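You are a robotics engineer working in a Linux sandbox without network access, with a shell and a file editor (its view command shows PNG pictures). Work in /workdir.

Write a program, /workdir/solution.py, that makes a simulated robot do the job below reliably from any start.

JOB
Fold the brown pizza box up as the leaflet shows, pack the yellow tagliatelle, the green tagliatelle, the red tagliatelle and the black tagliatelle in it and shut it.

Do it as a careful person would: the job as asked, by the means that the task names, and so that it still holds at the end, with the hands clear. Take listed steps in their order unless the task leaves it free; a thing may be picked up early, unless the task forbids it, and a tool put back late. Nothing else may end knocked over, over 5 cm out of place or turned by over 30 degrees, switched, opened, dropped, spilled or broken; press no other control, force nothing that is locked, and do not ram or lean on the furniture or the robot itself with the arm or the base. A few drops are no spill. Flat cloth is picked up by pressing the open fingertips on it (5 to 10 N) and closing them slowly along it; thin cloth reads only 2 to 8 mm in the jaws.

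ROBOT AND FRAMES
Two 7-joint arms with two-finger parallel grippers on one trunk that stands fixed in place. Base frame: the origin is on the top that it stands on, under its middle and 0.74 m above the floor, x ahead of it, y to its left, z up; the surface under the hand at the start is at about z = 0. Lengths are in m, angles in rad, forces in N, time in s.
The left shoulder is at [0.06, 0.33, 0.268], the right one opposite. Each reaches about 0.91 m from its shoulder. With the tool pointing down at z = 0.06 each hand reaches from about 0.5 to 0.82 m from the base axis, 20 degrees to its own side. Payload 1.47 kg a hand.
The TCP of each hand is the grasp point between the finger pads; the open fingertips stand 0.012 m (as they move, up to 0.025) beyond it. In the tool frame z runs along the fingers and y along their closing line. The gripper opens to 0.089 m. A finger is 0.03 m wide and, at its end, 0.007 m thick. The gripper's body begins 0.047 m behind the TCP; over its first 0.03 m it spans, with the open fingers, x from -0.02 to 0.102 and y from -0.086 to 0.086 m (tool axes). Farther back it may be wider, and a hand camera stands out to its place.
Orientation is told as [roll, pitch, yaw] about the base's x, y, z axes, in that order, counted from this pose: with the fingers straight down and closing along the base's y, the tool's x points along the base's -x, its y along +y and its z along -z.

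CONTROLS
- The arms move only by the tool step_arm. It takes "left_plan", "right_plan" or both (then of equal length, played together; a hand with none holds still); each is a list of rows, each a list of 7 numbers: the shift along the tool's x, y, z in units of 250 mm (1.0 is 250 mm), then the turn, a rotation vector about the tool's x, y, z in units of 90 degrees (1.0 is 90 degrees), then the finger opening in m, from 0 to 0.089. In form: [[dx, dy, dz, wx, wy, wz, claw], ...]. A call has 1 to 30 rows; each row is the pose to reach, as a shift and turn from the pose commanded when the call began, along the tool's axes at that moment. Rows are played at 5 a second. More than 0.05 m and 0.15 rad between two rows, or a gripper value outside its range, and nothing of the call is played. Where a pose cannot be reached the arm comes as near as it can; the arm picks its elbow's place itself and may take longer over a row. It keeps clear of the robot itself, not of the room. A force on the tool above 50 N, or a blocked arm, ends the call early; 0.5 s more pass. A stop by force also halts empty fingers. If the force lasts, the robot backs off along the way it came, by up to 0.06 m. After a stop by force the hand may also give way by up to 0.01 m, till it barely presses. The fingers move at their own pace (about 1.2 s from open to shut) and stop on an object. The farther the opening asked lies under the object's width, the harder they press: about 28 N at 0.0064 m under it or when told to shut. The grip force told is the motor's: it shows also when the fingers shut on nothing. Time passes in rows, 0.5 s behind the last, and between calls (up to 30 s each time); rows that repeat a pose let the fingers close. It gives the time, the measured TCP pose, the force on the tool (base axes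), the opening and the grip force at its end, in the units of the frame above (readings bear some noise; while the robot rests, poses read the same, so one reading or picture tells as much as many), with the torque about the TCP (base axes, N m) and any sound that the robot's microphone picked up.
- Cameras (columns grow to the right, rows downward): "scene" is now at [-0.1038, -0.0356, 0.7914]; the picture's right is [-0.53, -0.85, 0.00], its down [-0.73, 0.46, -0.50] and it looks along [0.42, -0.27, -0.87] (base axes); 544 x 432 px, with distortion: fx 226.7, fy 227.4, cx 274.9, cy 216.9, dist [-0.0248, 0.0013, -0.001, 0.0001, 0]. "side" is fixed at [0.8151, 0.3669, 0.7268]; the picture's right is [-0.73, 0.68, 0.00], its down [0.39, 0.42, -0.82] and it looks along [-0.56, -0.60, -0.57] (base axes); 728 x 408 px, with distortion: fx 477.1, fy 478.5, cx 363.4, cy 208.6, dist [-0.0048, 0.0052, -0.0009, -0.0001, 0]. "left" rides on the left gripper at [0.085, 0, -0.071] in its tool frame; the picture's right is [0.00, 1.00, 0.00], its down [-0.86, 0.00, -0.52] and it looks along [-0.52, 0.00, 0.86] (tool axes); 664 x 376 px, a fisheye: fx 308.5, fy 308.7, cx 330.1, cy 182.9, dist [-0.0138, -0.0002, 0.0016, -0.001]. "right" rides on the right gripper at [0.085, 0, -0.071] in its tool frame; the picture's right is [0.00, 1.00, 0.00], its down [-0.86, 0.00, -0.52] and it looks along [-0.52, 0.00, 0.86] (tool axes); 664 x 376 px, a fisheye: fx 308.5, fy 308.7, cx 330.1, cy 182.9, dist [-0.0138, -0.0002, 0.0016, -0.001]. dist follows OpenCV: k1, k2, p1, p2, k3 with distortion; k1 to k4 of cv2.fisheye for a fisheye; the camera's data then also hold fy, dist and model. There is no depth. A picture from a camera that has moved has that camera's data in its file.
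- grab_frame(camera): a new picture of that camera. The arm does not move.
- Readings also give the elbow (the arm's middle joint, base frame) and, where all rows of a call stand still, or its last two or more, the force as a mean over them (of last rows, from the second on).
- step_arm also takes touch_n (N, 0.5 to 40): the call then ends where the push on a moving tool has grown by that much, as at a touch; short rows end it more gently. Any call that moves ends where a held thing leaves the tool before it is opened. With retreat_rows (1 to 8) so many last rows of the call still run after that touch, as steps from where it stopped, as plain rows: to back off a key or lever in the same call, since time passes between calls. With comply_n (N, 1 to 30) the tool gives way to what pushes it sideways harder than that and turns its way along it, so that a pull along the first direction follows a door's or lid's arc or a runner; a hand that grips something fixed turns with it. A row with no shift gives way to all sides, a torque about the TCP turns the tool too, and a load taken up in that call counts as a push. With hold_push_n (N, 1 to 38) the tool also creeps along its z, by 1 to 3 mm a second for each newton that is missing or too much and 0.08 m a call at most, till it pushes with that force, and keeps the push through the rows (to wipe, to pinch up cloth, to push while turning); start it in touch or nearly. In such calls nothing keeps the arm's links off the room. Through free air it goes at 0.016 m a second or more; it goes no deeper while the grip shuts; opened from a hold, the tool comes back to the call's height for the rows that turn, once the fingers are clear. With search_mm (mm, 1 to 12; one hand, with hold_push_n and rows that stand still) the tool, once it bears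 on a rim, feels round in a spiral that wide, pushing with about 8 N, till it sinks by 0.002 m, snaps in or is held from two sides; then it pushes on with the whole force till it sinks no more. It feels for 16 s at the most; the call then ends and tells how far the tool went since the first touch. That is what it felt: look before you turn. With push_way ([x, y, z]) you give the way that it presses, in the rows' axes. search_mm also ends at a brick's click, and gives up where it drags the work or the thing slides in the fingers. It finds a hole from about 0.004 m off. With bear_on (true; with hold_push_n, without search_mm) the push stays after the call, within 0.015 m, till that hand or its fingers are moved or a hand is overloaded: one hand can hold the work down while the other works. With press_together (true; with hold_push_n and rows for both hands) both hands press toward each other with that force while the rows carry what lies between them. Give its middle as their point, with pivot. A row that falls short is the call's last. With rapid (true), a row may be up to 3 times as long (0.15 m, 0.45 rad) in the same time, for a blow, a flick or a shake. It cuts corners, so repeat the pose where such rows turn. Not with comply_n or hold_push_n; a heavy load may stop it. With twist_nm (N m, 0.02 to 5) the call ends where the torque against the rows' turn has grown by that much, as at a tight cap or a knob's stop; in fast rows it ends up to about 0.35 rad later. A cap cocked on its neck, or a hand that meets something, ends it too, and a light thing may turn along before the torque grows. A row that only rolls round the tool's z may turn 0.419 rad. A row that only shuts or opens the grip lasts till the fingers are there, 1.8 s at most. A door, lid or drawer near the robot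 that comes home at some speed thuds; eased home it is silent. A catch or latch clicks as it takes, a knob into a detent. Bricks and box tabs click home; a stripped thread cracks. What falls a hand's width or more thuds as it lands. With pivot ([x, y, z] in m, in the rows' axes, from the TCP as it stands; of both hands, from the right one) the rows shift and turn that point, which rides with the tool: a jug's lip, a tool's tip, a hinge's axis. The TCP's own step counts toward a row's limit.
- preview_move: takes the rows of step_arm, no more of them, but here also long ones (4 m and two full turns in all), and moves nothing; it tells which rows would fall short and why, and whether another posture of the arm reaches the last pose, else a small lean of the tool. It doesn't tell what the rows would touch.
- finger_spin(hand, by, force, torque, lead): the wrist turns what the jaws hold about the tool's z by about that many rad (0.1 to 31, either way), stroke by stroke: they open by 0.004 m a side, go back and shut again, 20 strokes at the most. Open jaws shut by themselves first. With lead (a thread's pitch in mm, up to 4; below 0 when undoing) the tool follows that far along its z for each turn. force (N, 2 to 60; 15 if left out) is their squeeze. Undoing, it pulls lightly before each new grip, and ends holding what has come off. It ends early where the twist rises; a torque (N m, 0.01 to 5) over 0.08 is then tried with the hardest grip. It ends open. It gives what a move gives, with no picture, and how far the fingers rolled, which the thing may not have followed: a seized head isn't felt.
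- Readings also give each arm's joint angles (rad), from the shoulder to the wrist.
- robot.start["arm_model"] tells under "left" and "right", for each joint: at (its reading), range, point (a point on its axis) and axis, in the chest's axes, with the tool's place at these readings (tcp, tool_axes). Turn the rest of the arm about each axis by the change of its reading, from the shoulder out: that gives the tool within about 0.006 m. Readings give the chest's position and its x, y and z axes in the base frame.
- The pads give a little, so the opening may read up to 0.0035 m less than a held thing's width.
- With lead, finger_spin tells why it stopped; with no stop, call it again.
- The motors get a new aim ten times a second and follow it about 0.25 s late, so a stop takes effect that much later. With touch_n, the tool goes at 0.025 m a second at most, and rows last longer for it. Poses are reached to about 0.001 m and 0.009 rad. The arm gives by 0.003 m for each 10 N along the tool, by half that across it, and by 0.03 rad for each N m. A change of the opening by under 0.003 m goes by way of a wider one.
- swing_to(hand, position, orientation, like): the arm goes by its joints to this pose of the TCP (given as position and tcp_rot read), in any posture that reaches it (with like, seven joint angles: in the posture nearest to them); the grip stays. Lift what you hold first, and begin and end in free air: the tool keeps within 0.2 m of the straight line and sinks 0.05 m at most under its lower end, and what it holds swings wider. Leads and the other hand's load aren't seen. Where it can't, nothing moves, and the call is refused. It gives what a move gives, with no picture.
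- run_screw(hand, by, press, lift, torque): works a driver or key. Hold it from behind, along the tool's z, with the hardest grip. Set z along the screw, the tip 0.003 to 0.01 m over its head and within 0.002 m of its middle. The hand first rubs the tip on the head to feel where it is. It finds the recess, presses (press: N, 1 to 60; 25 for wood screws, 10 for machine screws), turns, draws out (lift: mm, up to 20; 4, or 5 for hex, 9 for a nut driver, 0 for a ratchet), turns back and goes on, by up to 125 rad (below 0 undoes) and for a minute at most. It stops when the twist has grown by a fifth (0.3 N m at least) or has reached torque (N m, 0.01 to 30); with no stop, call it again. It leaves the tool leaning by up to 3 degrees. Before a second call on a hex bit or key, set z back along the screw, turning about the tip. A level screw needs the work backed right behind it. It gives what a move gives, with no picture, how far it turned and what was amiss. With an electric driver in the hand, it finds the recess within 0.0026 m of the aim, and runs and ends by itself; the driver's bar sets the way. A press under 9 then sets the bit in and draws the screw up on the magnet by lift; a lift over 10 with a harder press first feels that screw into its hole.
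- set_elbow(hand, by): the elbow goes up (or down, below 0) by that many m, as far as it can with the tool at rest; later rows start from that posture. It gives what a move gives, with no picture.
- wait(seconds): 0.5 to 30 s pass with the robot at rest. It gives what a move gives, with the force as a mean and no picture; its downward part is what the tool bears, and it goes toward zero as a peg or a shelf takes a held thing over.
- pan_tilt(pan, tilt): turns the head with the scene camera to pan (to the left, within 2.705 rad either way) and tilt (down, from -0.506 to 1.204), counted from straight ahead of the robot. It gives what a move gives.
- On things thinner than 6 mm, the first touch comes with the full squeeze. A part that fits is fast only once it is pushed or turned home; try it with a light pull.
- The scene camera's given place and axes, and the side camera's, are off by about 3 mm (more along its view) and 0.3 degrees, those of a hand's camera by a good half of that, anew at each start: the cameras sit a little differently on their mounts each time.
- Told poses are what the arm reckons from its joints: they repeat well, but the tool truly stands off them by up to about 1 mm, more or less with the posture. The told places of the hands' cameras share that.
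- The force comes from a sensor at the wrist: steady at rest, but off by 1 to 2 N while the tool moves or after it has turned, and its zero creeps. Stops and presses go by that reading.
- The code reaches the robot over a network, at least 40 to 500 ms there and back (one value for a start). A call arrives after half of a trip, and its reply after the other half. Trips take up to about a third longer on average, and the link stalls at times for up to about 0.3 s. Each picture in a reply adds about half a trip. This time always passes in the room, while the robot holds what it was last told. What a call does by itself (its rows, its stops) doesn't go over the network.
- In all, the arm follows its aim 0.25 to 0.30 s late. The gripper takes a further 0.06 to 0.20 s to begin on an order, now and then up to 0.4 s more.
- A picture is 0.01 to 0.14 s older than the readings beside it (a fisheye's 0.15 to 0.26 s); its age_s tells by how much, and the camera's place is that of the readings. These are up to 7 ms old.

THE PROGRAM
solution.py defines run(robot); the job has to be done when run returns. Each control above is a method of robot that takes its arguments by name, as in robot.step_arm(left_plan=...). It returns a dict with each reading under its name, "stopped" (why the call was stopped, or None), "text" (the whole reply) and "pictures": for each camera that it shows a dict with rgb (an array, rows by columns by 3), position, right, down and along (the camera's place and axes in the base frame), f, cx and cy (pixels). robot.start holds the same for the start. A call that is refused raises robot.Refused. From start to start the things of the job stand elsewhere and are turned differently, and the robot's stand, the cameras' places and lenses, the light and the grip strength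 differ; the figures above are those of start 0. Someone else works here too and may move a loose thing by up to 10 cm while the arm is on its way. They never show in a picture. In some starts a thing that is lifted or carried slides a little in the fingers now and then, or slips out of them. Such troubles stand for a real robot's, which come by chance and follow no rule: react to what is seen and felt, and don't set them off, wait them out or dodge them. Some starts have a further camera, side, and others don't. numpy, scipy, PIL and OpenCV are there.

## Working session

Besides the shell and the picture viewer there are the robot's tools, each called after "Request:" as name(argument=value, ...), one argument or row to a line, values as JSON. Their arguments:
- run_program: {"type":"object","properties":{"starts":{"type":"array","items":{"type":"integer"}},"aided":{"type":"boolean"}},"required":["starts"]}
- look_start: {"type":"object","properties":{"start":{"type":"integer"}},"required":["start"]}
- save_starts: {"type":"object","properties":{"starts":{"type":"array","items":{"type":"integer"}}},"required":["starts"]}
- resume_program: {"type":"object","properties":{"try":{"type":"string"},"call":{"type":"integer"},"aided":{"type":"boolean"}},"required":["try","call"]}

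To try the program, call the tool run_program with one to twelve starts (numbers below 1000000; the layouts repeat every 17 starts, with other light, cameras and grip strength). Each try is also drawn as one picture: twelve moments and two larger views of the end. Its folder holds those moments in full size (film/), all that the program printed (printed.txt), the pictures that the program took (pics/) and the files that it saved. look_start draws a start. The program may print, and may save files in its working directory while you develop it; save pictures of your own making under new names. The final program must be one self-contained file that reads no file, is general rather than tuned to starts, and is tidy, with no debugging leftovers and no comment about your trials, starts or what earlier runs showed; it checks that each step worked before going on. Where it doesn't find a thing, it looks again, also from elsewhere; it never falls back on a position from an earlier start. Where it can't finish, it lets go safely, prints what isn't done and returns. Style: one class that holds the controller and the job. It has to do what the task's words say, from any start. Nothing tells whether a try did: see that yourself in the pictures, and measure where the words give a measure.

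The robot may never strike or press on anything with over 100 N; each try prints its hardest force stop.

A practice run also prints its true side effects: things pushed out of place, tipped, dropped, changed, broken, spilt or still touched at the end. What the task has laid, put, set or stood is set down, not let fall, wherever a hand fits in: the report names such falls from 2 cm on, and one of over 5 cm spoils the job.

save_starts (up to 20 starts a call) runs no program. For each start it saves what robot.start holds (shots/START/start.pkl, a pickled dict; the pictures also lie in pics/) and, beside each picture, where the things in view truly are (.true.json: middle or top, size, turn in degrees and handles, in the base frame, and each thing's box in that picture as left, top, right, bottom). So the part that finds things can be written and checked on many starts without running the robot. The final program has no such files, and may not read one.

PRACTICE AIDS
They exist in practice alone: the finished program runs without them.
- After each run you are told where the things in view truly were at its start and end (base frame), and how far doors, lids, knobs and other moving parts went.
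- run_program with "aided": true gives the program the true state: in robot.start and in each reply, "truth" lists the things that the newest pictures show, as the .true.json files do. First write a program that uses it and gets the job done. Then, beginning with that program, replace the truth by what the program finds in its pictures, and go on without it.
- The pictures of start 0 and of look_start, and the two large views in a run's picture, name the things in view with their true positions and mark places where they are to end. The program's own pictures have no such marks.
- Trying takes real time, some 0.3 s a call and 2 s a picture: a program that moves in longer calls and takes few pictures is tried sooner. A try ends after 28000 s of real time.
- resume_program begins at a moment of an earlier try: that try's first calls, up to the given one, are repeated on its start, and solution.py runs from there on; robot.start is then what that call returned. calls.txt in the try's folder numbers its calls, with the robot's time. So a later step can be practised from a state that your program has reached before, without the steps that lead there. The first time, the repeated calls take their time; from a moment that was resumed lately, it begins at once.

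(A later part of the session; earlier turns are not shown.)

```bash
cd /workdir; wc -l src/*.py dev/*.py | tail -50; cat src/a_head.py
```

```text
   301 src/a_head.py
    80 src/b_kin.py
   198 src/b_see.py
   390 src/c_core.py
   214 src/d_place.py
   521 src/e_act.py
   213 src/f_see.py
    63 src/g_run.py
   104 dev/aid.py
     8 dev/at.py
   171 dev/d_act_old.py
   289 dev/d_act_v2.py
    11 dev/data.py
    15 dev/e1.py
    23 dev/e2.py
    31 dev/e3.py
    25 dev/e4.py
    19 dev/e5.py
    35 dev/e6.py
     8 dev/e7.py
    27 dev/fake.py
    17 dev/fitc.py
    64 dev/kin.py
    22 dev/ld.py
    79 dev/lib0.py
     1 dev/model.py
    14 dev/mont.py
    20 dev/ov.py
    15 dev/res.py
    27 dev/st.py
    18 dev/t1.py
    42 dev/t2.py
    16 dev/t3.py
    14 dev/t4.py
    13 dev/t5.py
    15 dev/t6.py
    21 dev/t7.py
    34 dev/vis.py
    45 dev/vt.py
     3 dev/x0.py
     7 dev/x1.py
    12 dev/x2.py
    28 dev/x3.py
     5 dev/x4.py
    28 dev/x5.py
     8 dev/x6.py
    15 dev/x9.py
  3329 total
"""Folds a pizza box from its flat blank, packs four pasta nests in it and shuts it.

Lengths are in m. A pose is (TCP, tool axes, opening), a place on the table is (x, y, yaw), and the
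box's folds are in degrees from flat. The box frame has its origin under the middle of the base,
y toward the lid and z up.
"""
import itertools
import re
from collections import namedtuple

import cv2
import numpy as np
from scipy import linalg, ndimage, sparse
from scipy.spatial.transform import Rotation

HANDS = ("left", "right")
OTHER = {"left": "right", "right": "left"}
X, Y, Z = np.eye(3)
HOME = np.zeros(3)
TOOL_DOWN = np.diag([-1.0, 1.0, -1.0])
WIDE = 0.0888
ELBOW_LIMIT = 2.95

CARD = 0.003
WALL_HEIGHT = 0.0565
HOLD_FORCE = 38
DWELL = 7
# Card springs back, so each kind of flap is bent to the first angle in order to rest at the second.
BENDS = {"side": (158, 88), "ear": (163, 84), "wing": (160, 91), "flap": (115, 66)}
STAGES = (("right side", "left side"),
          ("right front ear", "right back ear", "left back ear", "left front ear"),
          ("inner wall",),
          ("right lid wing", "left lid wing", "lid flap"),
          ("back wall",),
          ("lid",))
RESTS = {name: {name: BENDS[name.split()[-1]][1]} for stage in STAGES for name in stage if name.split()[-1] in BENDS}
RESTS.update({"inner wall": {"front wall": 90, "wall top": 81, "inner wall": 99}, "back wall": {"back wall": 29},
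              "lid": {"back wall": 88, "lid": 94, "lid flap": 86}})
LID_SWEPT, LID_LOW = {"back wall": 90, "lid": 55}, {"back wall": 90, "lid": 73}
SLACK = {"side": 12, "ear": 15, "wing": 9, "flap": 15, "wall": 10, "top": 10, "lid": 8}
# What a step may have left behind.
FOLD_GUESSES = [{name: angle} for name in RESTS if name.split()[-1] in BENDS for angle in (0, 25, 45, 65, 85)]
FOLD_GUESSES += [{name: -11} for name in RESTS if "ear" in name] + [{"back wall": angle} for angle in (0, 15, 30)]
FOLD_GUESSES += [dict(zip(RESTS["inner wall"], angles))
                 for angles in ((0, 0, 0), (0, 0, 30), (10, 0, 50), (29, 1, 56), (48, 3, 66), (50, 40, 68), (90, 81, 99))]
FOLD_GUESSES += [dict(zip(RESTS["lid"], angles)) for angles in (
    (15, 0, 66), (30, 0, 66), (45, 20, 66), (75, 30, 66), (88, 55, 66), (88, 75, 66), (88, 80, 0), (88, 85, 86), (88, 94, 86))]
RIM_WEIGHT, PRIOR, EDGE_NOISE, MOUNT_DRIFT = 25, 60, 0.002, 0.15
CAMERAS = ("left", "right", "scene", "side")
LENS, LENS_TILT = np.array([0.085, 0, -0.071]), 0.544
LOOKOUTS = [(0.3, -0.42), (0.3, 0.2), (0.2, -0.12), (0.48, -0.3), (0.2, -0.6), (0.5, 0.1), (0.3, 0.4), (0.45, -0.55)]
HEADROOM = 0.29
MOUNT_DOUBT = np.outer([0.6, 0.6, 1, 1], [0.003, 0.003, 0.004, 0.005, 0.005, 0.005]).ravel()
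FRONT_EDGE, FRONT_FLAP = np.array([0, -0.1534, 0]), 0.0526
ROLL_GRIPS = list(itertools.product((1, -1), (0, 0.35, -0.35)))
FLAP_TILTS = (0, -0.3, 0.3)
DRAG_SLIP = 1.35
EASY = 2.2
NEST_GRIP = 0.049
NEST_SPOTS = {"yellow": (0.039, 0.037), "green": (-0.039, 0.037), "red": (0.039, -0.037), "black": (-0.039, -0.037)}
NEST_RADIUS, NEST_HEIGHT, BOARD = 0.027, 0.021, 0.012
LEAFLET = (0.42, 0.193, 0.265)
LEAFLET_LEAN = np.radians(30)

# Tints (log of red and of blue over green), counted from the table's.
TINTS = {"table": (0, 0), "card": (0.33, -0.12), "paper": (0.18, 0.15), "floor": (0.24, 0.04), "tray": (-0.22, -0.08),
         "yellow": (0.36, -0.48), "green": (0.01, -0.38), "red": (0.9, -0.15)}

# The map of the table top.
CELL = 0.01
MAP = np.stack(np.meshgrid(np.arange(-75, 105) * CELL, np.arange(-100, 100) * CELL, 0.0, indexing="ij"), -1)[:, :, 0]

# One hand plays one of the strokes while the other presses with one of the holds. The sequels are the
# strokes that either plays afterwards, and the sweep is where the card passes.
Task = namedtuple("Task", "strokes holds push sweep handicap sequels", defaults=(0.0, ()))
Plan = namedtuple("Plan", "cost hand stroke goals hold", defaults=(None,))
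Way = namedtuple("Way", "cost stroke posture balls")
# A view is a picture sorted into layers by colour. A sheet is what a view tells about one thing, laid on the table.
View = namedtuple("View", "camera picture layers weight")
Sheet = namedtuple("Sheet", "eye corner cell area rims", defaults=(None,))


class Hitch(Exception):
    """A step could not be carried through."""


def mirrored(points):
    return [(-x, y) for x, y in reversed(points)]


def symmetric(points):
    return points + mirrored(points)


def blank_panels():
    """The blank, lying flat: name -> (parent, point on the crease, way outward, outline)."""
    side = [(91.6, -93.2), (144.6, -93.2), (144.6, 93.2), (91.6, 93.2)]
    back_ear = [(94, 93.2), (142, 93.2), (142, 139), (129, 152), (94, 152)]
    front_ear = [(x, -y) for x, y in reversed(back_ear)]
    wing = [(86.9, 155), (103, 159), (117, 170), (127, 187), (131, 205), (131, 306), (86.9, 324)]
    inner = [(33, -206), (33, -209), (68, -209), (68, -206), (87, -206), (87, -156.7)]
    panels = {
        "base": (None, (0, 0), X, symmetric([(91.6, -96.5), (91.6, 96.5)])),
        "front wall": ("base", (0, -96.5), -Y, symmetric([(91.6, -150.1), (91.6, -96.5)])),
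        "wall top": ("front wall", (0, -150.1), -Y, symmetric([(87, -156.7), (87, -150.1)])),
        "inner wall": ("wall top", (0, -156.7), -Y, symmetric(inner)),
        "back wall": ("base", (0, 96.5), Y, symmetric([(91.6, 96.5), (91.6, 149.7)])),
        "lid": ("back wall", (0, 149.7), Y, symmetric([(86.9, 149.7), (86.9, 333)])),
        "lid flap": ("lid", (0, 333), Y, symmetric([(82, 333), (70, 377)])),
    }
    for name, sign, flip in (("right", 1, list), ("left", -1, mirrored)):
        panels[name + " side"] = ("base", (sign * 91.6, 0), sign * X, flip(side))
        panels[name + " front ear"] = (name + " side", (sign * 118, -93.2), -Y, flip(front_ear))
        panels[name + " back ear"] = (name + " side", (sign * 118, 93.2), Y, flip(back_ear))
        panels[name + " lid wing"] = ("lid", (sign * 86.9, 255), sign * X, flip(wing))

    def metres(points):
        points = np.array(points, float) / 1000
        return np.concatenate([points, np.full(points.shape[:-1] + (1,), CARD / 2)], -1)

    return {name: (parent, metres(crease), out, metres(outline))
            for name, (parent, crease, out, outline) in panels.items()}


PANELS = blank_panels()
FOLDS = list(PANELS)[1:]

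# The robot's fixed parts as capsules: both ends and the radius.
TRUNK = [((0, 0, 0), (0, 0, 0.01), 0.055), ((-0.08, 0, 0.08), (0.06, 0, 0.08), 0.03),
         ((0, 0, 0.1), (-0.1, 0, 0.75), 0.028), ((-0.1, -0.03, 0.78), (-0.1, 0.03, 0.78), 0.07)]


def unit(v):
    v = np.asarray(v, float)
    return v / np.linalg.norm(v, axis=-1, keepdims=True)


def dot(a, b):
    return np.sum(a * b, -1)


def apply(rot, v):
    return (rot @ np.asarray(v, float)[..., None])[..., 0]


def inverse(rot):
    return np.swapaxes(rot, -1, -2)


def wrap(angle):
    return (angle + np.pi) % (2 * np.pi) - np.pi


def turn(axis, angle):
    """Rotation matrices about unit axes; both arguments broadcast."""
    angle = np.asarray(angle, float)[..., None, None]
    cross = np.cross(np.asarray(axis, float)[..., None, :], -np.eye(3))
    return np.eye(3) + np.sin(angle) * cross + (1 - np.cos(angle)) * (cross @ cross)


def angle_about(axis, a, b):
    return np.arctan2(dot(axis, np.cross(a, b)), dot(a, b) - dot(a, axis) * dot(b, axis))


def turns_meeting(axis, v, w, value):
    """Both angles t for which turn(axis, t) @ v has the given dot product with w (nan if none)."""
    along = dot(axis, v) * dot(axis, w)
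    a, b = dot(v, w) - along, dot(np.cross(axis, v), w)
    with np.errstate(invalid="ignore", divide="ignore"):
        spread = np.arccos((value - along) / np.hypot(a, b))
    return np.arctan2(b, a) + np.stack([spread, -spread])


def upright(closing):
    """The tool's axes with the fingers straight down and closing along the given way."""
    return np.column_stack([np.cross(closing, -Z), closing, -Z])


def fingertip(gap):
    """How far the fingertips stand beyond the TCP at this opening."""
    return np.interp(gap, [0, 0.02, 0.04, 0.06, 0.075, 0.089], [0.0242, 0.025, 0.0239, 0.0208, 0.017, 0.012])


def tip_pose(point, rot, gap, finger=0):
    """The pose (TCP, axes, opening) that puts a fingertip's pad side, or the middle of both, at a point."""
    return np.asarray(point, float) - rot @ [0, finger * gap / 2, fingertip(gap)], rot, gap


def raised(pose, by):
    return pose[0] + by * Z, pose[1], pose[2]


def placed(place, pose):
    """A pose given in the box frame, for the box at place (x, y, yaw)."""
    rot = turn(Z, place[2])
    return rot @ pose[0] + [place[0], place[1], 0], rot @ pose[1], pose[2]


def seen_from(place, points):
    """Points of the base frame in the frame of a place."""
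    return (points - [place[0], place[1], 0]) @ turn(Z, place[2])


def between(poses, step, turn_step):
    """The poses that follow the first one, filled in so that no step is longer than given."""
    out = []
    for (p0, r0, _), (p1, r1, gap) in zip(poses, poses[1:]):
        spin = Rotation.from_matrix(r0.T @ r1).as_rotvec()
        count = max(1, int(np.ceil(max(np.linalg.norm(p1 - p0) / step, np.linalg.norm(spin) / turn_step) - 1e-6)))
        for share in np.arange(1, count + 1) / count:
            out.append((p0 + (p1 - p0) * share, r0 @ Rotation.from_rotvec(spin * share).as_matrix(), gap))
    return out


def panel_frames(place, folds):
    """Each panel's rotation and shift from the flat blank to the base frame."""
    frames = {}
    for name, (parent, crease, out, _) in PANELS.items():
        if parent is None:
            frames[name] = turn(Z, place[2]), np.array([place[0], place[1], 0.0])
        else:
            rot, shift = frames[parent]
            bend = turn(np.cross(out, Z), np.radians(folds.get(name, 0.0)))
            frames[name] = rot @ bend, shift + rot @ (crease - bend @ crease)
    return frames


def outlines(place, folds):
    """Each panel's corners in the base frame."""
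    return {name: PANELS[name][3] @ rot.T + shift for name, (rot, shift) in panel_frames(place, folds).items()}


def subdivided(outline, step):
    """Points along a closed outline, at most a step apart."""
    return np.vstack([np.linspace(a, b, int(np.linalg.norm(b - a) / step) + 1, endpoint=False)
                      for a, b in zip(outline, np.roll(outline, -1, 0))])


def box_gap(place, folds, points, radii, level=0.0):
    """The gap from each set of balls to a level over the table and to the panels that stand up."""
    distance = points[..., 2] - level
    for name, (rot, shift) in panel_frames(place, folds).items():
        outline = PANELS[name][3]
        if (outline @ rot.T + shift)[:, 2].max() > 0.015:
            local = (points - shift) @ rot
            outside = local - np.clip(local, outline.min(0), outline.max(0))
            distance = np.minimum(distance, np.linalg.norm(outside, axis=-1))
    return (distance - radii).min(-1)


def leaflet_distance(place, points):
    """The distance to the wedge that the leaflet and its stand take up."""
    across, deep, high = np.moveaxis(seen_from(place, points), -1, 0)
    deep = deep + LEAFLET[1] / 2
    face = high * np.sin(LEAFLET_LEAN) - deep * np.cos(LEAFLET_LEAN)
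    out = np.stack([np.abs(across) - LEAFLET[0] / 2, np.maximum(face, -deep),
                    np.maximum(high - LEAFLET[2], deep - LEAFLET[1])])
    return np.maximum(np.linalg.norm(np.maximum(out[:2], 0), axis=0) + np.minimum(out[:2].max(0), 0), out[2])


def sample(grid, points, cell=CELL):
    """Values at the given points of a grid that begins at the map's corner."""
    index = np.moveaxis((points - MAP[0, 0]) / cell, -1, 0)[:grid.ndim]
    return ndimage.map_coordinates(grid, index.reshape(grid.ndim, -1), order=1, mode="nearest").reshape(index.shape[1:])


def capsule_distance(points, a, b):
    a, span = np.asarray(a, float), np.subtract(b, a)
    share = np.clip((points - a) @ span / (span @ span), 0, 1)
    return np.linalg.norm(points - a - share[..., None] * span, axis=-1)


def crowding(gap):
    """The cost of passing something at this distance."""
    return 2.0 * (np.maximum(0, 0.03 - gap) / 0.03) ** 2


def fairly_ranked(costs, groups):
    """The order of some costs, in which no group takes all the first ranks."""
    order = np.lexsort((costs, groups))
    rank = np.arange(len(order)) - np.searchsorted(groups[order], groups[order])
    return order[np.argsort(costs[order] + 0.15 * rank)]


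def hand_balls(p, rot, gap):
    """Centres of the balls that cover a hand; their radii are HAND_RADII."""
    gap = np.broadcast_to(gap, p.shape[:-1])[..., None, None]
    local = HAND_BALLS[:, :3] + gap * HAND_BALLS[:, 3:6]
    return p[..., None, :] + local @ inverse(rot)


# Balls over a hand, in the tool frame: centre, its shift for each metre of opening, radius.
HAND_BALLS = np.array(
    [(0, s * 0.002, 0.010, 0, s * 0.5, -0.12, 0.014) for s in (1, -1)]
    + [(0, s * 0.008, -0.018, 0, s * 0.5, -0.12, 0.019) for s in (1, -1)]
    + [(0, s * 0.034, -0.052, 0, s * 0.37, -0.08, 0.021) for s in (1, -1)]
    + [(0, s * 0.022, -0.082, 0, 0, 0, 0.037) for s in (1, -1)]
    + [(0, 0, z, 0, 0, 0, 0.046) for z in (-0.12, -0.16, -0.2)]
    + [(0.089, 0, -0.08, 0, 0, 0, 0.026), (0.055, 0, -0.1, 0, 0, 0, 0.018)])
HAND_RADII = HAND_BALLS[:, 6]
FINGER_BALLS = np.array(list(itertools.product((-0.009, 0.009), (-1, 1), (-0.005, -0.017, -0.029, -0.041))))
```

```bash
cd /workdir; cat src/b_kin.py; cat src/c_core.py
```

```text
def read_arm(start, hand):
    """An arm's joint axes at its first posture, and balls that cover its links."""
    model, chest = start["arm_model"][hand], np.array(start["chest position"])
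    point, axis = np.array(model["point"]) + chest, unit(model["axis"])
    shoulder, upper, elbow, wrist = point[0], point[2], point[3], point[4]
    forearm = wrist + axis[4] * dot(elbow - wrist, axis[4])
    flange = point[6] + axis[6] * dot(wrist - point[6], axis[6])
    balls = [(0, shoulder + s * 0.045 * axis[1], 0.055) for s in (1, -1)]
    balls += [(2, shoulder + (upper - shoulder) * s, 0.064) for s in (0.3, 0.5, 0.7, 0.9)]
    balls += [(3, elbow + s * 0.04 * axis[3], 0.056) for s in (1, -1)]
    balls += [(3, forearm + (wrist - forearm) * s, 0.055) for s in (0.1, 0.28, 0.46, 0.64, 0.82)]
    balls += [(4, wrist + s * 0.035 * axis[5], 0.046) for s in (1, -1)] + [(5, flange, 0.048)]
    u, _, v = np.linalg.svd(np.array(model["tool_axes"]).T)
    link, centre, radius = (np.array(column) for column in zip(*balls))
    limits = np.array(model["range"])
    limits[3, 1] = min(limits[3, 1], ELBOW_LIMIT)
    return {"at": np.array(model["at"]), "range": limits, "point": point, "axis": axis,
            "tcp": np.array(model["tcp"]) + chest, "rot": u @ v, "link": link, "centre": centre,
            "radius": np.r_[radius, HAND_RADII], "berth": np.r_[radius + 0.035 * (link < 3), HAND_RADII]}


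def forward(arm, q):
    """The TCP, the tool's axes, the links' balls and the Jacobian at joint angles q."""
    rot, shift, balls, axes, points = np.eye(3), np.zeros(3), [], [], []
    for j in range(7):
        step = turn(arm["axis"][j], q[..., j] - arm["at"][j])
        shift = shift + apply(rot, arm["point"][j] - step @ arm["point"][j])
        rot = rot @ step
        axes.append(rot @ arm["axis"][j])
        points.append(rot @ arm["point"][j] + shift)
        balls.append(arm["centre"][arm["link"] == j] @ inverse(rot) + shift[..., None, :])
    tcp, axes = rot @ arm["tcp"] + shift, np.stack(axes, -2)
    lever = np.cross(axes, tcp[..., None, :] - np.stack(points, -2))
    return tcp, rot @ arm["rot"], np.concatenate(balls, -2), inverse(np.concatenate([lever, axes], -1))


def backward(arm, p, rot, last):
    """The four postures that reach a pose with the last joint at a given angle (nan where there is none)."""
    a, shoulder, elbow, wrist = arm["axis"], arm["point"][0], arm["point"][3], arm["point"][4]
    r7 = rot @ arm["rot"].T
    r6 = r7 @ turn(a[6], arm["at"][6] - last)
    reach = p + r7 @ (arm["point"][6] - arm["tcp"]) + r6 @ (wrist - arm["point"][6]) - shoulder
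    fore, upper = wrist - elbow, elbow - shoulder
    d4 = turns_meeting(a[3], fore, upper, (dot(reach, reach) - fore @ fore - upper @ upper) / 2)[0]
    r4 = turn(a[3], d4)
    aimed = turn(unit(unit(reach) + unit(upper + r4 @ fore)), np.pi)
    r3 = turn(unit(reach), turns_meeting(unit(reach), aimed @ r4 @ a[4], r6 @ a[5], 0.0)) @ aimed
    d2 = turns_meeting(a[1], a[2], a[0], (r3 @ a[2]) @ a[0])
    r2 = turn(a[1], d2)
    d1 = angle_about(a[0], r2 @ a[2], r3 @ a[2])
    d3 = angle_about(a[2], a[1], inverse(turn(a[0], d1) @ r2) @ r3 @ a[1])
    rest = inverse(r3 @ r4) @ r6
    d5, d6 = angle_about(a[4], a[5], rest @ a[5]), -angle_about(a[5], a[4], inverse(rest) @ a[4])
    q = np.stack(np.broadcast_arrays(d1, d2, d3, d4, d5, d6, last - arm["at"][6]), -1) + arm["at"]
    middle = arm["range"].mean(1)
    return (wrap(q - middle) + middle).reshape(4, *q.shape[2:])


def follow(arm, q, p, rot):
    """The posture in which the arm arrives at a nearby pose, moving its joints as little as it can."""
    for _ in range(3):
        tcp, now, _, jacobian = forward(arm, q)
        error = np.concatenate([p - tcp, Rotation.from_matrix(rot @ inverse(now)).as_rotvec()], -1)
        square = jacobian @ inverse(jacobian) + 1e-5 * np.eye(6)
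        q = q + np.clip(apply(inverse(jacobian), np.linalg.solve(square, error[..., None])[..., 0]), -0.6, 0.6)
    return q


def gaps_between(a, a_radii, b, b_radii):
    """The least gap between each set of balls in a (n, balls, 3) and each in b (m, balls, 3)."""
    flat_a, flat_b = a.reshape(-1, 3).astype("f4"), b.reshape(-1, 3).astype("f4")
    square = dot(flat_a, flat_a)[:, None] + dot(flat_b, flat_b) - 2 * flat_a @ flat_b.T
    gap = np.sqrt(np.maximum(square, 0)).reshape(len(a), -1, len(b), b.shape[1]) - b_radii.astype("f4")
    return (gap.min(3) - a_radii[:, None]).min(1)


def swing_time(path):
    return sum(1 + np.abs(b - a).max() for a, b in zip(path, path[1:]))


class PizzaBoxJob:
    """Drives both arms: looks, plans their postures, folds the box, packs it and shuts it."""

    def __init__(self, robot):
        self.robot = robot
        self.now = robot.start
        self.arms = {hand: read_arm(robot.start, hand) for hand in HANDS}
        self.aim = {hand: self.pose(hand) for hand in HANDS}
        self.vias = {}
        self.shunned = [np.full(7, np.inf)]
        self.heard = ""
        self.place, self.leaflet, self.clutter, self.odds, self.room = HOME, None, None, None, None
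        self.table = np.array([0, 0, 0, 1, self.arms["left"]["point"][0, 1] + 0.12])
        self.folds = dict.fromkeys(PANELS, 0.0)
        self.nests = {}
        self.tints = {}
        self.mounts, self.mount_doubt = np.zeros_like(MOUNT_DOUBT), np.diag(MOUNT_DOUBT ** 2)
        self.bent, self.touched = set(), set()
        self.done = []

    # ---- readings and plain moves ----

    def pose(self, hand):
        rot = Rotation.from_euler("xyz", self.now[hand + "_tcp_rot"]).as_matrix() @ TOOL_DOWN
        return np.array(self.now[hand + "_position"]), rot, float(np.clip(self.now[hand + "_opening"], 0, WIDE))

    def tip(self, hand):
        p, rot, gap = self.pose(hand)
        return p + rot[:, 2] * fingertip(gap)

    def joints(self, hand):
        return np.array(self.now[hand + "_joint angles"])

    def force(self, hand):
        return np.array(self.now[hand + "_contact_force"])

    def try_move(self, hand, poses, step=0.04, turn_step=0.14, **options):
        """Plays a path of poses with one hand; tells whether it ran to its end."""
        path = between([self.aim[hand], *poses], step, turn_step)
        while path:
            p0, r0, _ = self.aim[hand]
            part = path[:30]
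            rows = [[*(r0.T @ (p - p0) / 0.25).tolist(),
                     *(Rotation.from_matrix(r0.T @ rot).as_rotvec() / (np.pi / 2)).tolist(), float(gap)]
                    for p, rot, gap in part]
            self.now = self.robot.step_arm(**{hand + "_plan": rows}, **options)
            self.heard += self.now["text"]
            stopped = self.now["stopped"] or ""
            if not stopped and "out of reach" not in self.now["text"]:
                self.aim[hand] = part[-1]
                path = path[30:]
                continue
            self.log("STOP", hand, stopped[:11] + stopped[28:90], [line[-40:] for line in self.now["text"].split("\n") if "reach" in line], "F", self.force(hand).round(), "at", self.tip(hand), "from", (1000 * (self.pose(hand)[0] - p0)).round(), "to", (1000 * (part[-1][0] - p0)).round(), stopped[8:22], when="as was asked" not in stopped)
            row = re.search(r"row (\d+)", stopped)
            row = min(int(row[1]), len(part)) if row else len(part)
            self.aim[hand] = (*self.pose(hand)[:2], part[row - 1][2])
            if "measured one" in stopped:
                self.aim[OTHER[hand]] = (*self.pose(OTHER[hand])[:2], self.aim[OTHER[hand]][2])
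            if "left the tool" not in stopped:
                return False
            path = between([self.aim[hand], *path[row - 1:]], step * 1.01, turn_step * 1.01)
        return True

    def move(self, hand, poses, **options):
        if not self.try_move(hand, poses, **options):
            raise Hitch(f"the {hand} arm was stopped")

    def shift(self, hand, by, **options):
        self.move(hand, [(self.aim[hand][0] + by, *self.aim[hand][1:])], **options)

    def grip(self, hand, gap):
        self.try_move(hand, [(*self.aim[hand][:2], gap)])

    def wait(self, seconds):
        self.now = self.robot.wait(seconds=seconds)

    def swing(self, hand, q, halvings=2):
        """Takes an arm to a posture by its joints; where the robot refuses that, in shorter stretches or by rows."""
        p, rot = forward(self.arms[hand], q)[:2]
        angles = Rotation.from_matrix(rot @ TOOL_DOWN).as_euler("xyz")
        try:
            self.now = self.robot.swing_to(hand=hand, position=p.tolist(), orientation=angles.tolist(), like=q.tolist())
        except self.robot.Refused as refusal:
            self.trace("REFUSED", hand, halvings, self.joints(hand), q, self.joints(OTHER[hand]), refusal)
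            if halvings:
                return all(self.swing(hand, via, halvings - 1) for via in ((self.joints(hand) + q) / 2, q))
            self.log("BY ROWS", hand)
            poses = zip(*forward(self.arms[hand], np.linspace(self.joints(hand), q, 5)[1:])[:2])
            return (self.try_move(hand, [(*pose, self.aim[hand][2]) for pose in poses], step=0.025)
                    and np.abs(self.joints(hand) - q).max() < 0.4)
        self.aim[hand] = (*(self.pose(hand)[:2] if self.now["stopped"] else (p, rot)), self.aim[hand][2])
        self.log("SWING", hand, self.now["stopped"], self.joints(hand) - q, self.force(hand), when=self.now["stopped"] or np.abs(self.joints(hand) - q).max() > 0.15)
        return not self.now["stopped"]

    def retreat(self):
        """Lets go of the card and takes both hands up out of the box."""
        for hand in HANDS:
            if self.now[hand + "_grasp_force"] > 2 and self.now[hand + "_opening"] > 0.002:
                self.grip(hand, min(self.now[hand + "_opening"] + 0.015, WIDE))
            rise = 0.11 - self.tip(hand)[2]
            if rise > 0.01:
                self.try_move(hand, [raised(self.aim[hand], 0.01), raised(self.aim[hand], rise)], step=0.02)

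    # ---- keeping clear ----

    def fixed_parts(self):
        """The camera mast and the arms' columns, as capsules."""
        return TRUNK + [(arm["point"][0] * [1, 1, 0], arm["point"][0], 0.07) for arm in self.arms.values()]

    def fixed_distance(self, points):
        return np.min([capsule_distance(points, a, b) - radius for a, b, radius in self.fixed_parts()], 0)

    def wall_distance(self, points):
        """The distance to the wall at the table's left end."""
        return self.table[4] + 0.02 - seen_from(self.table, points)[..., 1]

    def table_margin(self, points):
        """How far inside the table's edges some points lie."""
        return (self.table[3:] - np.abs(seen_from(self.table, points)[..., :2])).min(-1)

    def map_room(self):
        """Charts the distance to what the arms must not touch; till the leaflet is found, that is all that is low."""
        points = MAP[::2, ::2, None] + np.arange(42)[:, None] * 2 * CELL * Z
        things = points[..., 2] - HEADROOM if self.leaflet is None else leaflet_distance(self.leaflet, points)
        self.room, self.vias = np.min([self.fixed_distance(points), self.wall_distance(points), things], 0), {}

    def room_gap(self, points, radii):
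        """The gap from each set of balls to the leaflet, the wall, the camera mast and the arms' columns."""
        return (sample(self.room, points, 2 * CELL) - radii).min(-1)

    def balls(self, hand, q, gap):
        p, rot, links, _ = forward(self.arms[hand], q)
        return np.concatenate([links, hand_balls(p, rot, gap)], -2)

    def arm_gap(self, hand, balls):
        """The gap from an arm to the room and to its own upper parts."""
        radii = self.arms[hand]["radius"]
        gap = self.room_gap(balls[..., 4:, :], radii[4:])
        gap = np.minimum(gap, (self.wall_distance(balls[..., 2:4, :]) - radii[2:4]).min(-1))
        inner = np.linalg.norm(balls[..., :5, None, :] - balls[..., None, 13:, :], axis=-1)
        return np.minimum(gap, (inner - radii[:5, None] - radii[13:]).min((-1, -2)) - 0.012)

    def joint_room(self, hand, q):
        low, high = self.arms[hand]["range"].T
        shunned = np.abs(q[..., None, :] - self.shunned).max(-1).min(-1) < 0.25
        return np.minimum(q - low, high - q).min(-1) * ~shunned

    def postures(self, hand, strokes, keep=40, handicap=0.0):
        """The best ways for an arm to play any one of several paths, each with the balls that it sweeps."""
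        arm = self.arms[hand]
        keys = np.unique(np.linspace(0, len(strokes[0]) - 1, 8).round().astype(int))
        p, rot, gap = (np.array([[stroke[k][i] for k in keys] for stroke in strokes]) for i in range(3))
        handicap = np.broadcast_to(handicap, len(strokes))
        able = np.flatnonzero(self.room_gap(hand_balls(p, rot, gap), HAND_RADII).min(1) > 0)
        q = backward(arm, p[able, 0, None], rot[able, 0, None], np.linspace(-2.85, 2.85, 20))
        which = np.broadcast_to(able[:, None], q.shape[:-1]).ravel()
        q = q.reshape(-1, 7)
        good = (self.joint_room(hand, q) > 0.1) & (np.abs(q[:, 1]) < 1.25) & (np.abs(q[:, 2]) < 1.9)
        which, q = which[good], q[good]
        if not len(which):
            return []
        oddness = (0.15 * np.abs(q - self.joints(hand)).max(1) + 1.2 * (np.cos(q[:, 4]) < 0) + 0.15 * q[:, 2] ** 2
                   + handicap[which])
        order = fairly_ranked(oddness + 0.3 * np.abs(np.sin(q[:, 4])), which)[:max(500, 4 * keep)]
        which, oddness, path = which[order], oddness[order], [q[order]]
        for k in range(1, len(keys)):
            path.append(follow(arm, path[-1], p[which, k], rot[which, k]))
        path = np.stack(path, 1)
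        tcp, axes, links, _ = forward(arm, path)
        balls = np.concatenate([links, hand_balls(tcp, axes, gap[which])], -2)
        clear, room = self.arm_gap(hand, balls).min(1), self.joint_room(hand, path).min(1)
        good = (clear > 0) & (room > 0.08) & (np.linalg.norm(tcp - p[which], axis=-1).max(1) < 0.002)
        straight_wrist = np.maximum(0, 0.3 - np.abs(path[:, :, 5]).min(1)) + 0.3 * (np.ptp(np.sign(path[:, :, 5]), axis=1) > 0)
        cost = (oddness + crowding(clear) + 4 * np.maximum(0, 0.25 - room) + 2.5 * straight_wrist
                + 0.15 * np.abs(np.diff(path, axis=1)).max(2).sum(1) + 0.3 * np.abs(np.sin(path[:, :, 4])).mean(1))
        order = np.flatnonzero(good)[fairly_ranked(cost[good], which[good])][:keep]
        return [Way(cost[k], which[k], path[k, 0], balls[k].reshape(-1, 3)) for k in order]

    def pair_gaps(self, hand, balls, other_balls):
        """The gaps between each set of balls that one arm sweeps and each that the other one sweeps."""
        a, b = np.array(balls), np.array(other_balls)
        return gaps_between(a, np.resize(self.arms[hand]["berth"], a.shape[1]),
                            b, np.resize(self.arms[OTHER[hand]]["berth"], b.shape[1]))

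    def posture_gap(self, hand, q, other):
        """The gap from an arm in each posture q to everything, while the other arm stands at other."""
        balls, radii = self.balls(hand, q, self.aim[hand][2]), self.arms[hand]["radius"]
        apart = self.pair_gaps(hand, balls.reshape(-1, len(radii), 3), [self.balls(OTHER[hand], other, self.aim[OTHER[hand]][2])])
        gap = np.minimum(self.arm_gap(hand, balls), box_gap(self.place, self.folds, balls, radii, 0.03) - 0.005)
        return np.minimum(gap, apart.reshape(gap.shape))

    def can_swing(self, hand, start, end, other):
        """Tells for pairs of postures whether the joints may go straight from one to the other."""
        start, end = np.broadcast_arrays(np.atleast_2d(start), np.atleast_2d(end))
        share = np.linspace(0, 1, 16)
        q = start[:, None] + (end - start)[:, None] * share[:, None]
        gap, tcp = self.posture_gap(hand, q, other), forward(self.arms[hand], q)[0]
        allowed = np.minimum(gap[:, :1] + 0.1 * share, gap[:, -1:] + 0.1 * (1 - share)) - 0.002
        stray = np.linalg.norm(tcp - tcp[:, :1] - (tcp[:, -1:] - tcp[:, :1]) * share[:, None], axis=-1).max(1)
        sink = np.minimum(tcp[:, 0, 2], tcp[:, -1, 2]) - tcp[..., 2].min(1)
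        return (stray < 0.18) & (sink < 0.04) & (gap >= np.minimum(allowed, 0.015)).all(1)

    def via_postures(self, hand):
        """Postures in free air that a swing may pass through, the most natural ones first."""
        if hand not in self.vias:
            shoulder, rng = self.arms[hand]["point"][0], np.random.default_rng(1)
            inward, strokes = -np.sign(shoulder[1]), []
            for _ in range(110):
                reach, bearing = rng.uniform(0.22, 0.45), inward * rng.uniform(-0.7, 1.3)
                point = shoulder * [1, 1, 0] + [reach * np.cos(bearing), reach * np.sin(bearing), rng.uniform(0.14, 0.38)]
                strokes.append([(point, turn(Z, rng.uniform(-np.pi, np.pi)) @ TOOL_DOWN, WIDE)])
            q = np.array([way.posture for way in self.postures(hand, strokes, keep=10000)])
            q = q[self.arm_gap(hand, self.balls(hand, q, WIDE)) > 0.025]
            oddness = np.abs(q[:, 2]) + np.abs(q[:, 4])
            chosen, apart = [], np.full(len(q), 10.0)
            for _ in range(120):
                chosen.append(np.argmax(apart / (1 + oddness)))
                apart = np.minimum(apart, np.linalg.norm(q - q[chosen[-1]], axis=1))
            self.vias[hand] = q[chosen]
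        return self.vias[hand]

    def escapes(self, hand, q):
        """Postures into which an arm comes from q by taking its tool up and away from its own column."""
        arm = self.arms[hand]
        p, rot = forward(arm, q)[:2]
        radial = (p - arm["point"][0]) * [1, 1, 0]
        up, out, swivel = np.array(list(itertools.product((0.08, 0.2), (0, 0.12), (-0.9, -0.4, 0, 0.4, 0.9)))).T
        q = np.tile(q, (len(up), 1))
        for share in (0.5, 1):
            spin = turn(Z, share * swivel)
            q = follow(arm, q, p - radial + apply(spin, radial + share * out[:, None] * unit(radial)) + share * up[:, None] * Z,
                       spin @ rot)
        return q

    def route(self, hand, start, end, other, rounds):
        """The postures to swing through from start to end, or None: grows a tree from either end."""
        if np.abs(end - start).max() < 0.01:
            return []
        if self.posture_gap(hand, end, other) < -0.001:
            return None
        if self.can_swing(hand, start, end, other)[0]:
            return [end]
        rng, trees, tried = np.random.default_rng(2), [[[start]], [[end]]], set()
        for attempt in range(rounds + 1):
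            for tree in trees:
                tips = np.array([branch[-1] for branch in tree])
                if attempt == 0:
                    q = self.escapes(hand, tips[0])
                else:
                    roots = rng.integers(len(tips), size=80 * (attempt > 1))
                    q = np.vstack([self.via_postures(hand)[attempt % 2::2], tips[roots] + rng.normal(0, 0.35, (len(roots), 7))])
                q = q[(self.joint_room(hand, q) > 0.1) & (self.posture_gap(hand, q, other) > 0.015)]
                apart = np.abs(q[:, None] - tips).max(2)
                q, apart = q[apart.min(1) > 0], apart[apart.min(1) > 0]
                if len(q):
                    good = self.can_swing(hand, tips[apart.argmin(1)], q, other)
                    tree += [tree[k] + [node] for k, node in zip(apart.argmin(1)[good], q[good])]
            tips = [np.array([branch[-1] for branch in tree]) for tree in trees]
            effort = [np.array([swing_time(branch) for branch in tree]) for tree in trees]
            apart = np.abs(tips[0][:, None] - tips[1]).max(2)
            total = effort[0][:, None] + effort[1] + 2 * apart + (apart > 0)
            pairs = [pair for pair in zip(*np.unravel_index(np.argsort(total, None), total.shape)) if pair not in tried][:100]
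            tried.update(pairs)
            if pairs:
                a, b = np.transpose(pairs)
                for k in np.flatnonzero(self.can_swing(hand, tips[0][a], tips[1][b], other))[:1]:
                    return self.shortened(hand, trees[0][a[k]] + trees[1][b[k]][::-1], other)
        return None

    def shortened(self, hand, path, other):
        out, at = [], 0
        while at < len(path) - 1:
            good = self.can_swing(hand, path[at], path[at + 1:], other)
            good[0] = True
            at += 1 + np.flatnonzero(good)[-1]
            out.append(path[at])
        return out

    def waiting_postures(self, hand, swept):
        """Postures, handiest first, in which an arm is clear of the balls that the other one sweeps."""
        q = np.vstack([self.joints(hand), self.via_postures(hand)])
        balls, radii = self.balls(hand, q, self.aim[hand][2]), self.arms[hand]["radius"]
        gap = self.pair_gaps(hand, balls, [swept])[:, 0]
        gap[1:] = np.minimum(gap[1:], box_gap(self.place, self.folds, balls[1:], radii))
        cost = np.abs(q - q[0]).max(1) - 12 * np.minimum(gap, 0.15)
        cost[1:] += 2 + np.abs(q[1:, 2]) + np.abs(q[1:, 4])
        return q[gap > 0.02][np.argsort(cost[gap > 0.02])]

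    def schedule(self, goals):
        """An order of swings that takes the arms to their goal postures, or None."""
        start = {hand: self.joints(hand) for hand in HANDS}
        direct = [[(hand, goals[hand]), (OTHER[hand], goals[OTHER[hand]])] for hand in HANDS]
        aside = {}
        for hand in HANDS:
            sweep = np.linspace(start[OTHER[hand]], goals[OTHER[hand]], 6)
            aside[hand] = self.waiting_postures(hand, self.balls(OTHER[hand], sweep, WIDE).reshape(-1, 3))[:3]
        one_aside = [[(hand, aside[hand][k]), *order] for k in range(3) for hand, order in zip(HANDS[::-1], direct)
                     if k < len(aside[hand])]
        both_aside = [[first[0], second[0], *order] for first, second in itertools.permutations(one_aside[:2])
                      for order in direct]
        for orders, rounds in ((direct, 1), (one_aside[:2], 1), (one_aside[2:], 1), (direct, 4), (one_aside[:2], 4),
                               (both_aside, 4)):
            found = [swings for swings in (self.swings_for(order, start, rounds) for order in orders) if swings is not None]
            if found:
                return min(found, key=lambda swings: sum(
                    swing_time([start[hand]] + [q for h, q in swings if h == hand]) for hand in HANDS))
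        return None

    def swings_for(self, order, start, rounds):
        at, swings = dict(start), []
        for hand, q in order:
            route = self.route(hand, at[hand], q, at[OTHER[hand]], rounds)
            if route is None:
                return None
            swings += [(hand, via) for via in route]
            at[hand] = q
        return swings

    def arrange(self, goals, gaps, swings=None):
        """Swings the arms to their goal postures and sets their openings; tells whether that worked."""
        for hand, gap in gaps.items():
            if gap < self.aim[hand][2] - 0.003:
                self.grip(hand, gap)
        swings = self.schedule(goals) if swings is None else swings
        self.log("NO ROUTE", when=swings is None)
        if swings is None:
            return False
        for hand, q in swings:
            if not self.swing(hand, q):
                self.shunned += [q, goals[hand]]
                return False
        for hand, gap in gaps.items():
            if gap > self.aim[hand][2] + 0.003:
                self.grip(hand, gap)
        return True

    def solo_plans(self, strokes, hands=HANDS, handicap=0.0):
        """Plans, best first, to play one of the strokes with one hand while the other one keeps out of the way."""
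        plans = []
        for hand in hands:
            for way in self.postures(hand, strokes, 6, handicap):
                for rest in self.waiting_postures(OTHER[hand], way.balls)[:1]:
                    shift = np.abs(rest - self.joints(OTHER[hand])).max()
                    plans.append(Plan(way.cost + 0.15 * shift + 0.2 * (shift > 0), hand, way.stroke,
                                      {hand: way.posture, OTHER[hand]: rest}))
        return self.varied(plans)

    def duo_plans(self, place, task):
        """Plans, best first, for both hands to do a task on the box at a place."""
        def there(paths):
            return [[placed(place, pose) for pose in path] for path in paths]

        sweep = self.sweep_cost(place, task)
        if sweep == np.inf:
            return []
        handicap = np.broadcast_to(task.handicap, (len(task.strokes), len(task.holds)))
        strokes, holds, plans = there(task.strokes), there(task.holds), []
        for hand in HANDS:
            ways = self.postures(hand, strokes, 24, handicap.min(1))
            props = self.postures(OTHER[hand], holds, 120) if ways else []
            if not props:
                continue
            sequels = sum(min((way.cost for way in self.postures(player, there(paths), 1)), default=np.inf)
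                          for player, paths in zip((hand, OTHER[hand]), task.sequels))
            gaps = self.pair_gaps(hand, [way.balls for way in ways], [way.balls for way in props])
            cost = (handicap - handicap.min(1, keepdims=True))[np.ix_([w.stroke for w in ways], [w.stroke for w in props])]
            cost += np.add.outer([way.cost for way in ways], [way.cost for way in props]) + sweep + 0.6 * sequels
            cost = np.where(gaps > 0, cost + crowding(gaps), np.inf)
            pairs = {*enumerate(cost.argmin(1)), *zip(cost.argmin(0), itertools.count())}
            plans += [Plan(cost[i, j], hand, ways[i].stroke, {hand: ways[i].posture, OTHER[hand]: props[j].posture},
                           props[j].stroke) for i, j in pairs if cost[i, j] < np.inf]
        return self.varied(plans)

    def varied(self, plans, count=5):
        """The best few plans that differ in the arms' postures."""
        chosen = []
        for plan in sorted(plans, key=lambda plan: plan.cost):
            if len(chosen) < count and all(max(np.abs(plan.goals[hand] - other.goals[hand]).max() for hand in HANDS) > 0.7
                                           for other in chosen):
                chosen.append(plan)
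        return chosen

    def routable(self, task, plans, limit=np.inf):
        """The plans from the first one on that costs less than the limit and whose postures the arms can get to."""
        for k, plan in enumerate(plans[:3]):
            if plan.cost < limit and (not task.sequels or self.can_shut(task, plan)) and self.schedule(plan.goals) is not None:
                return plans[k:]
        return []
```

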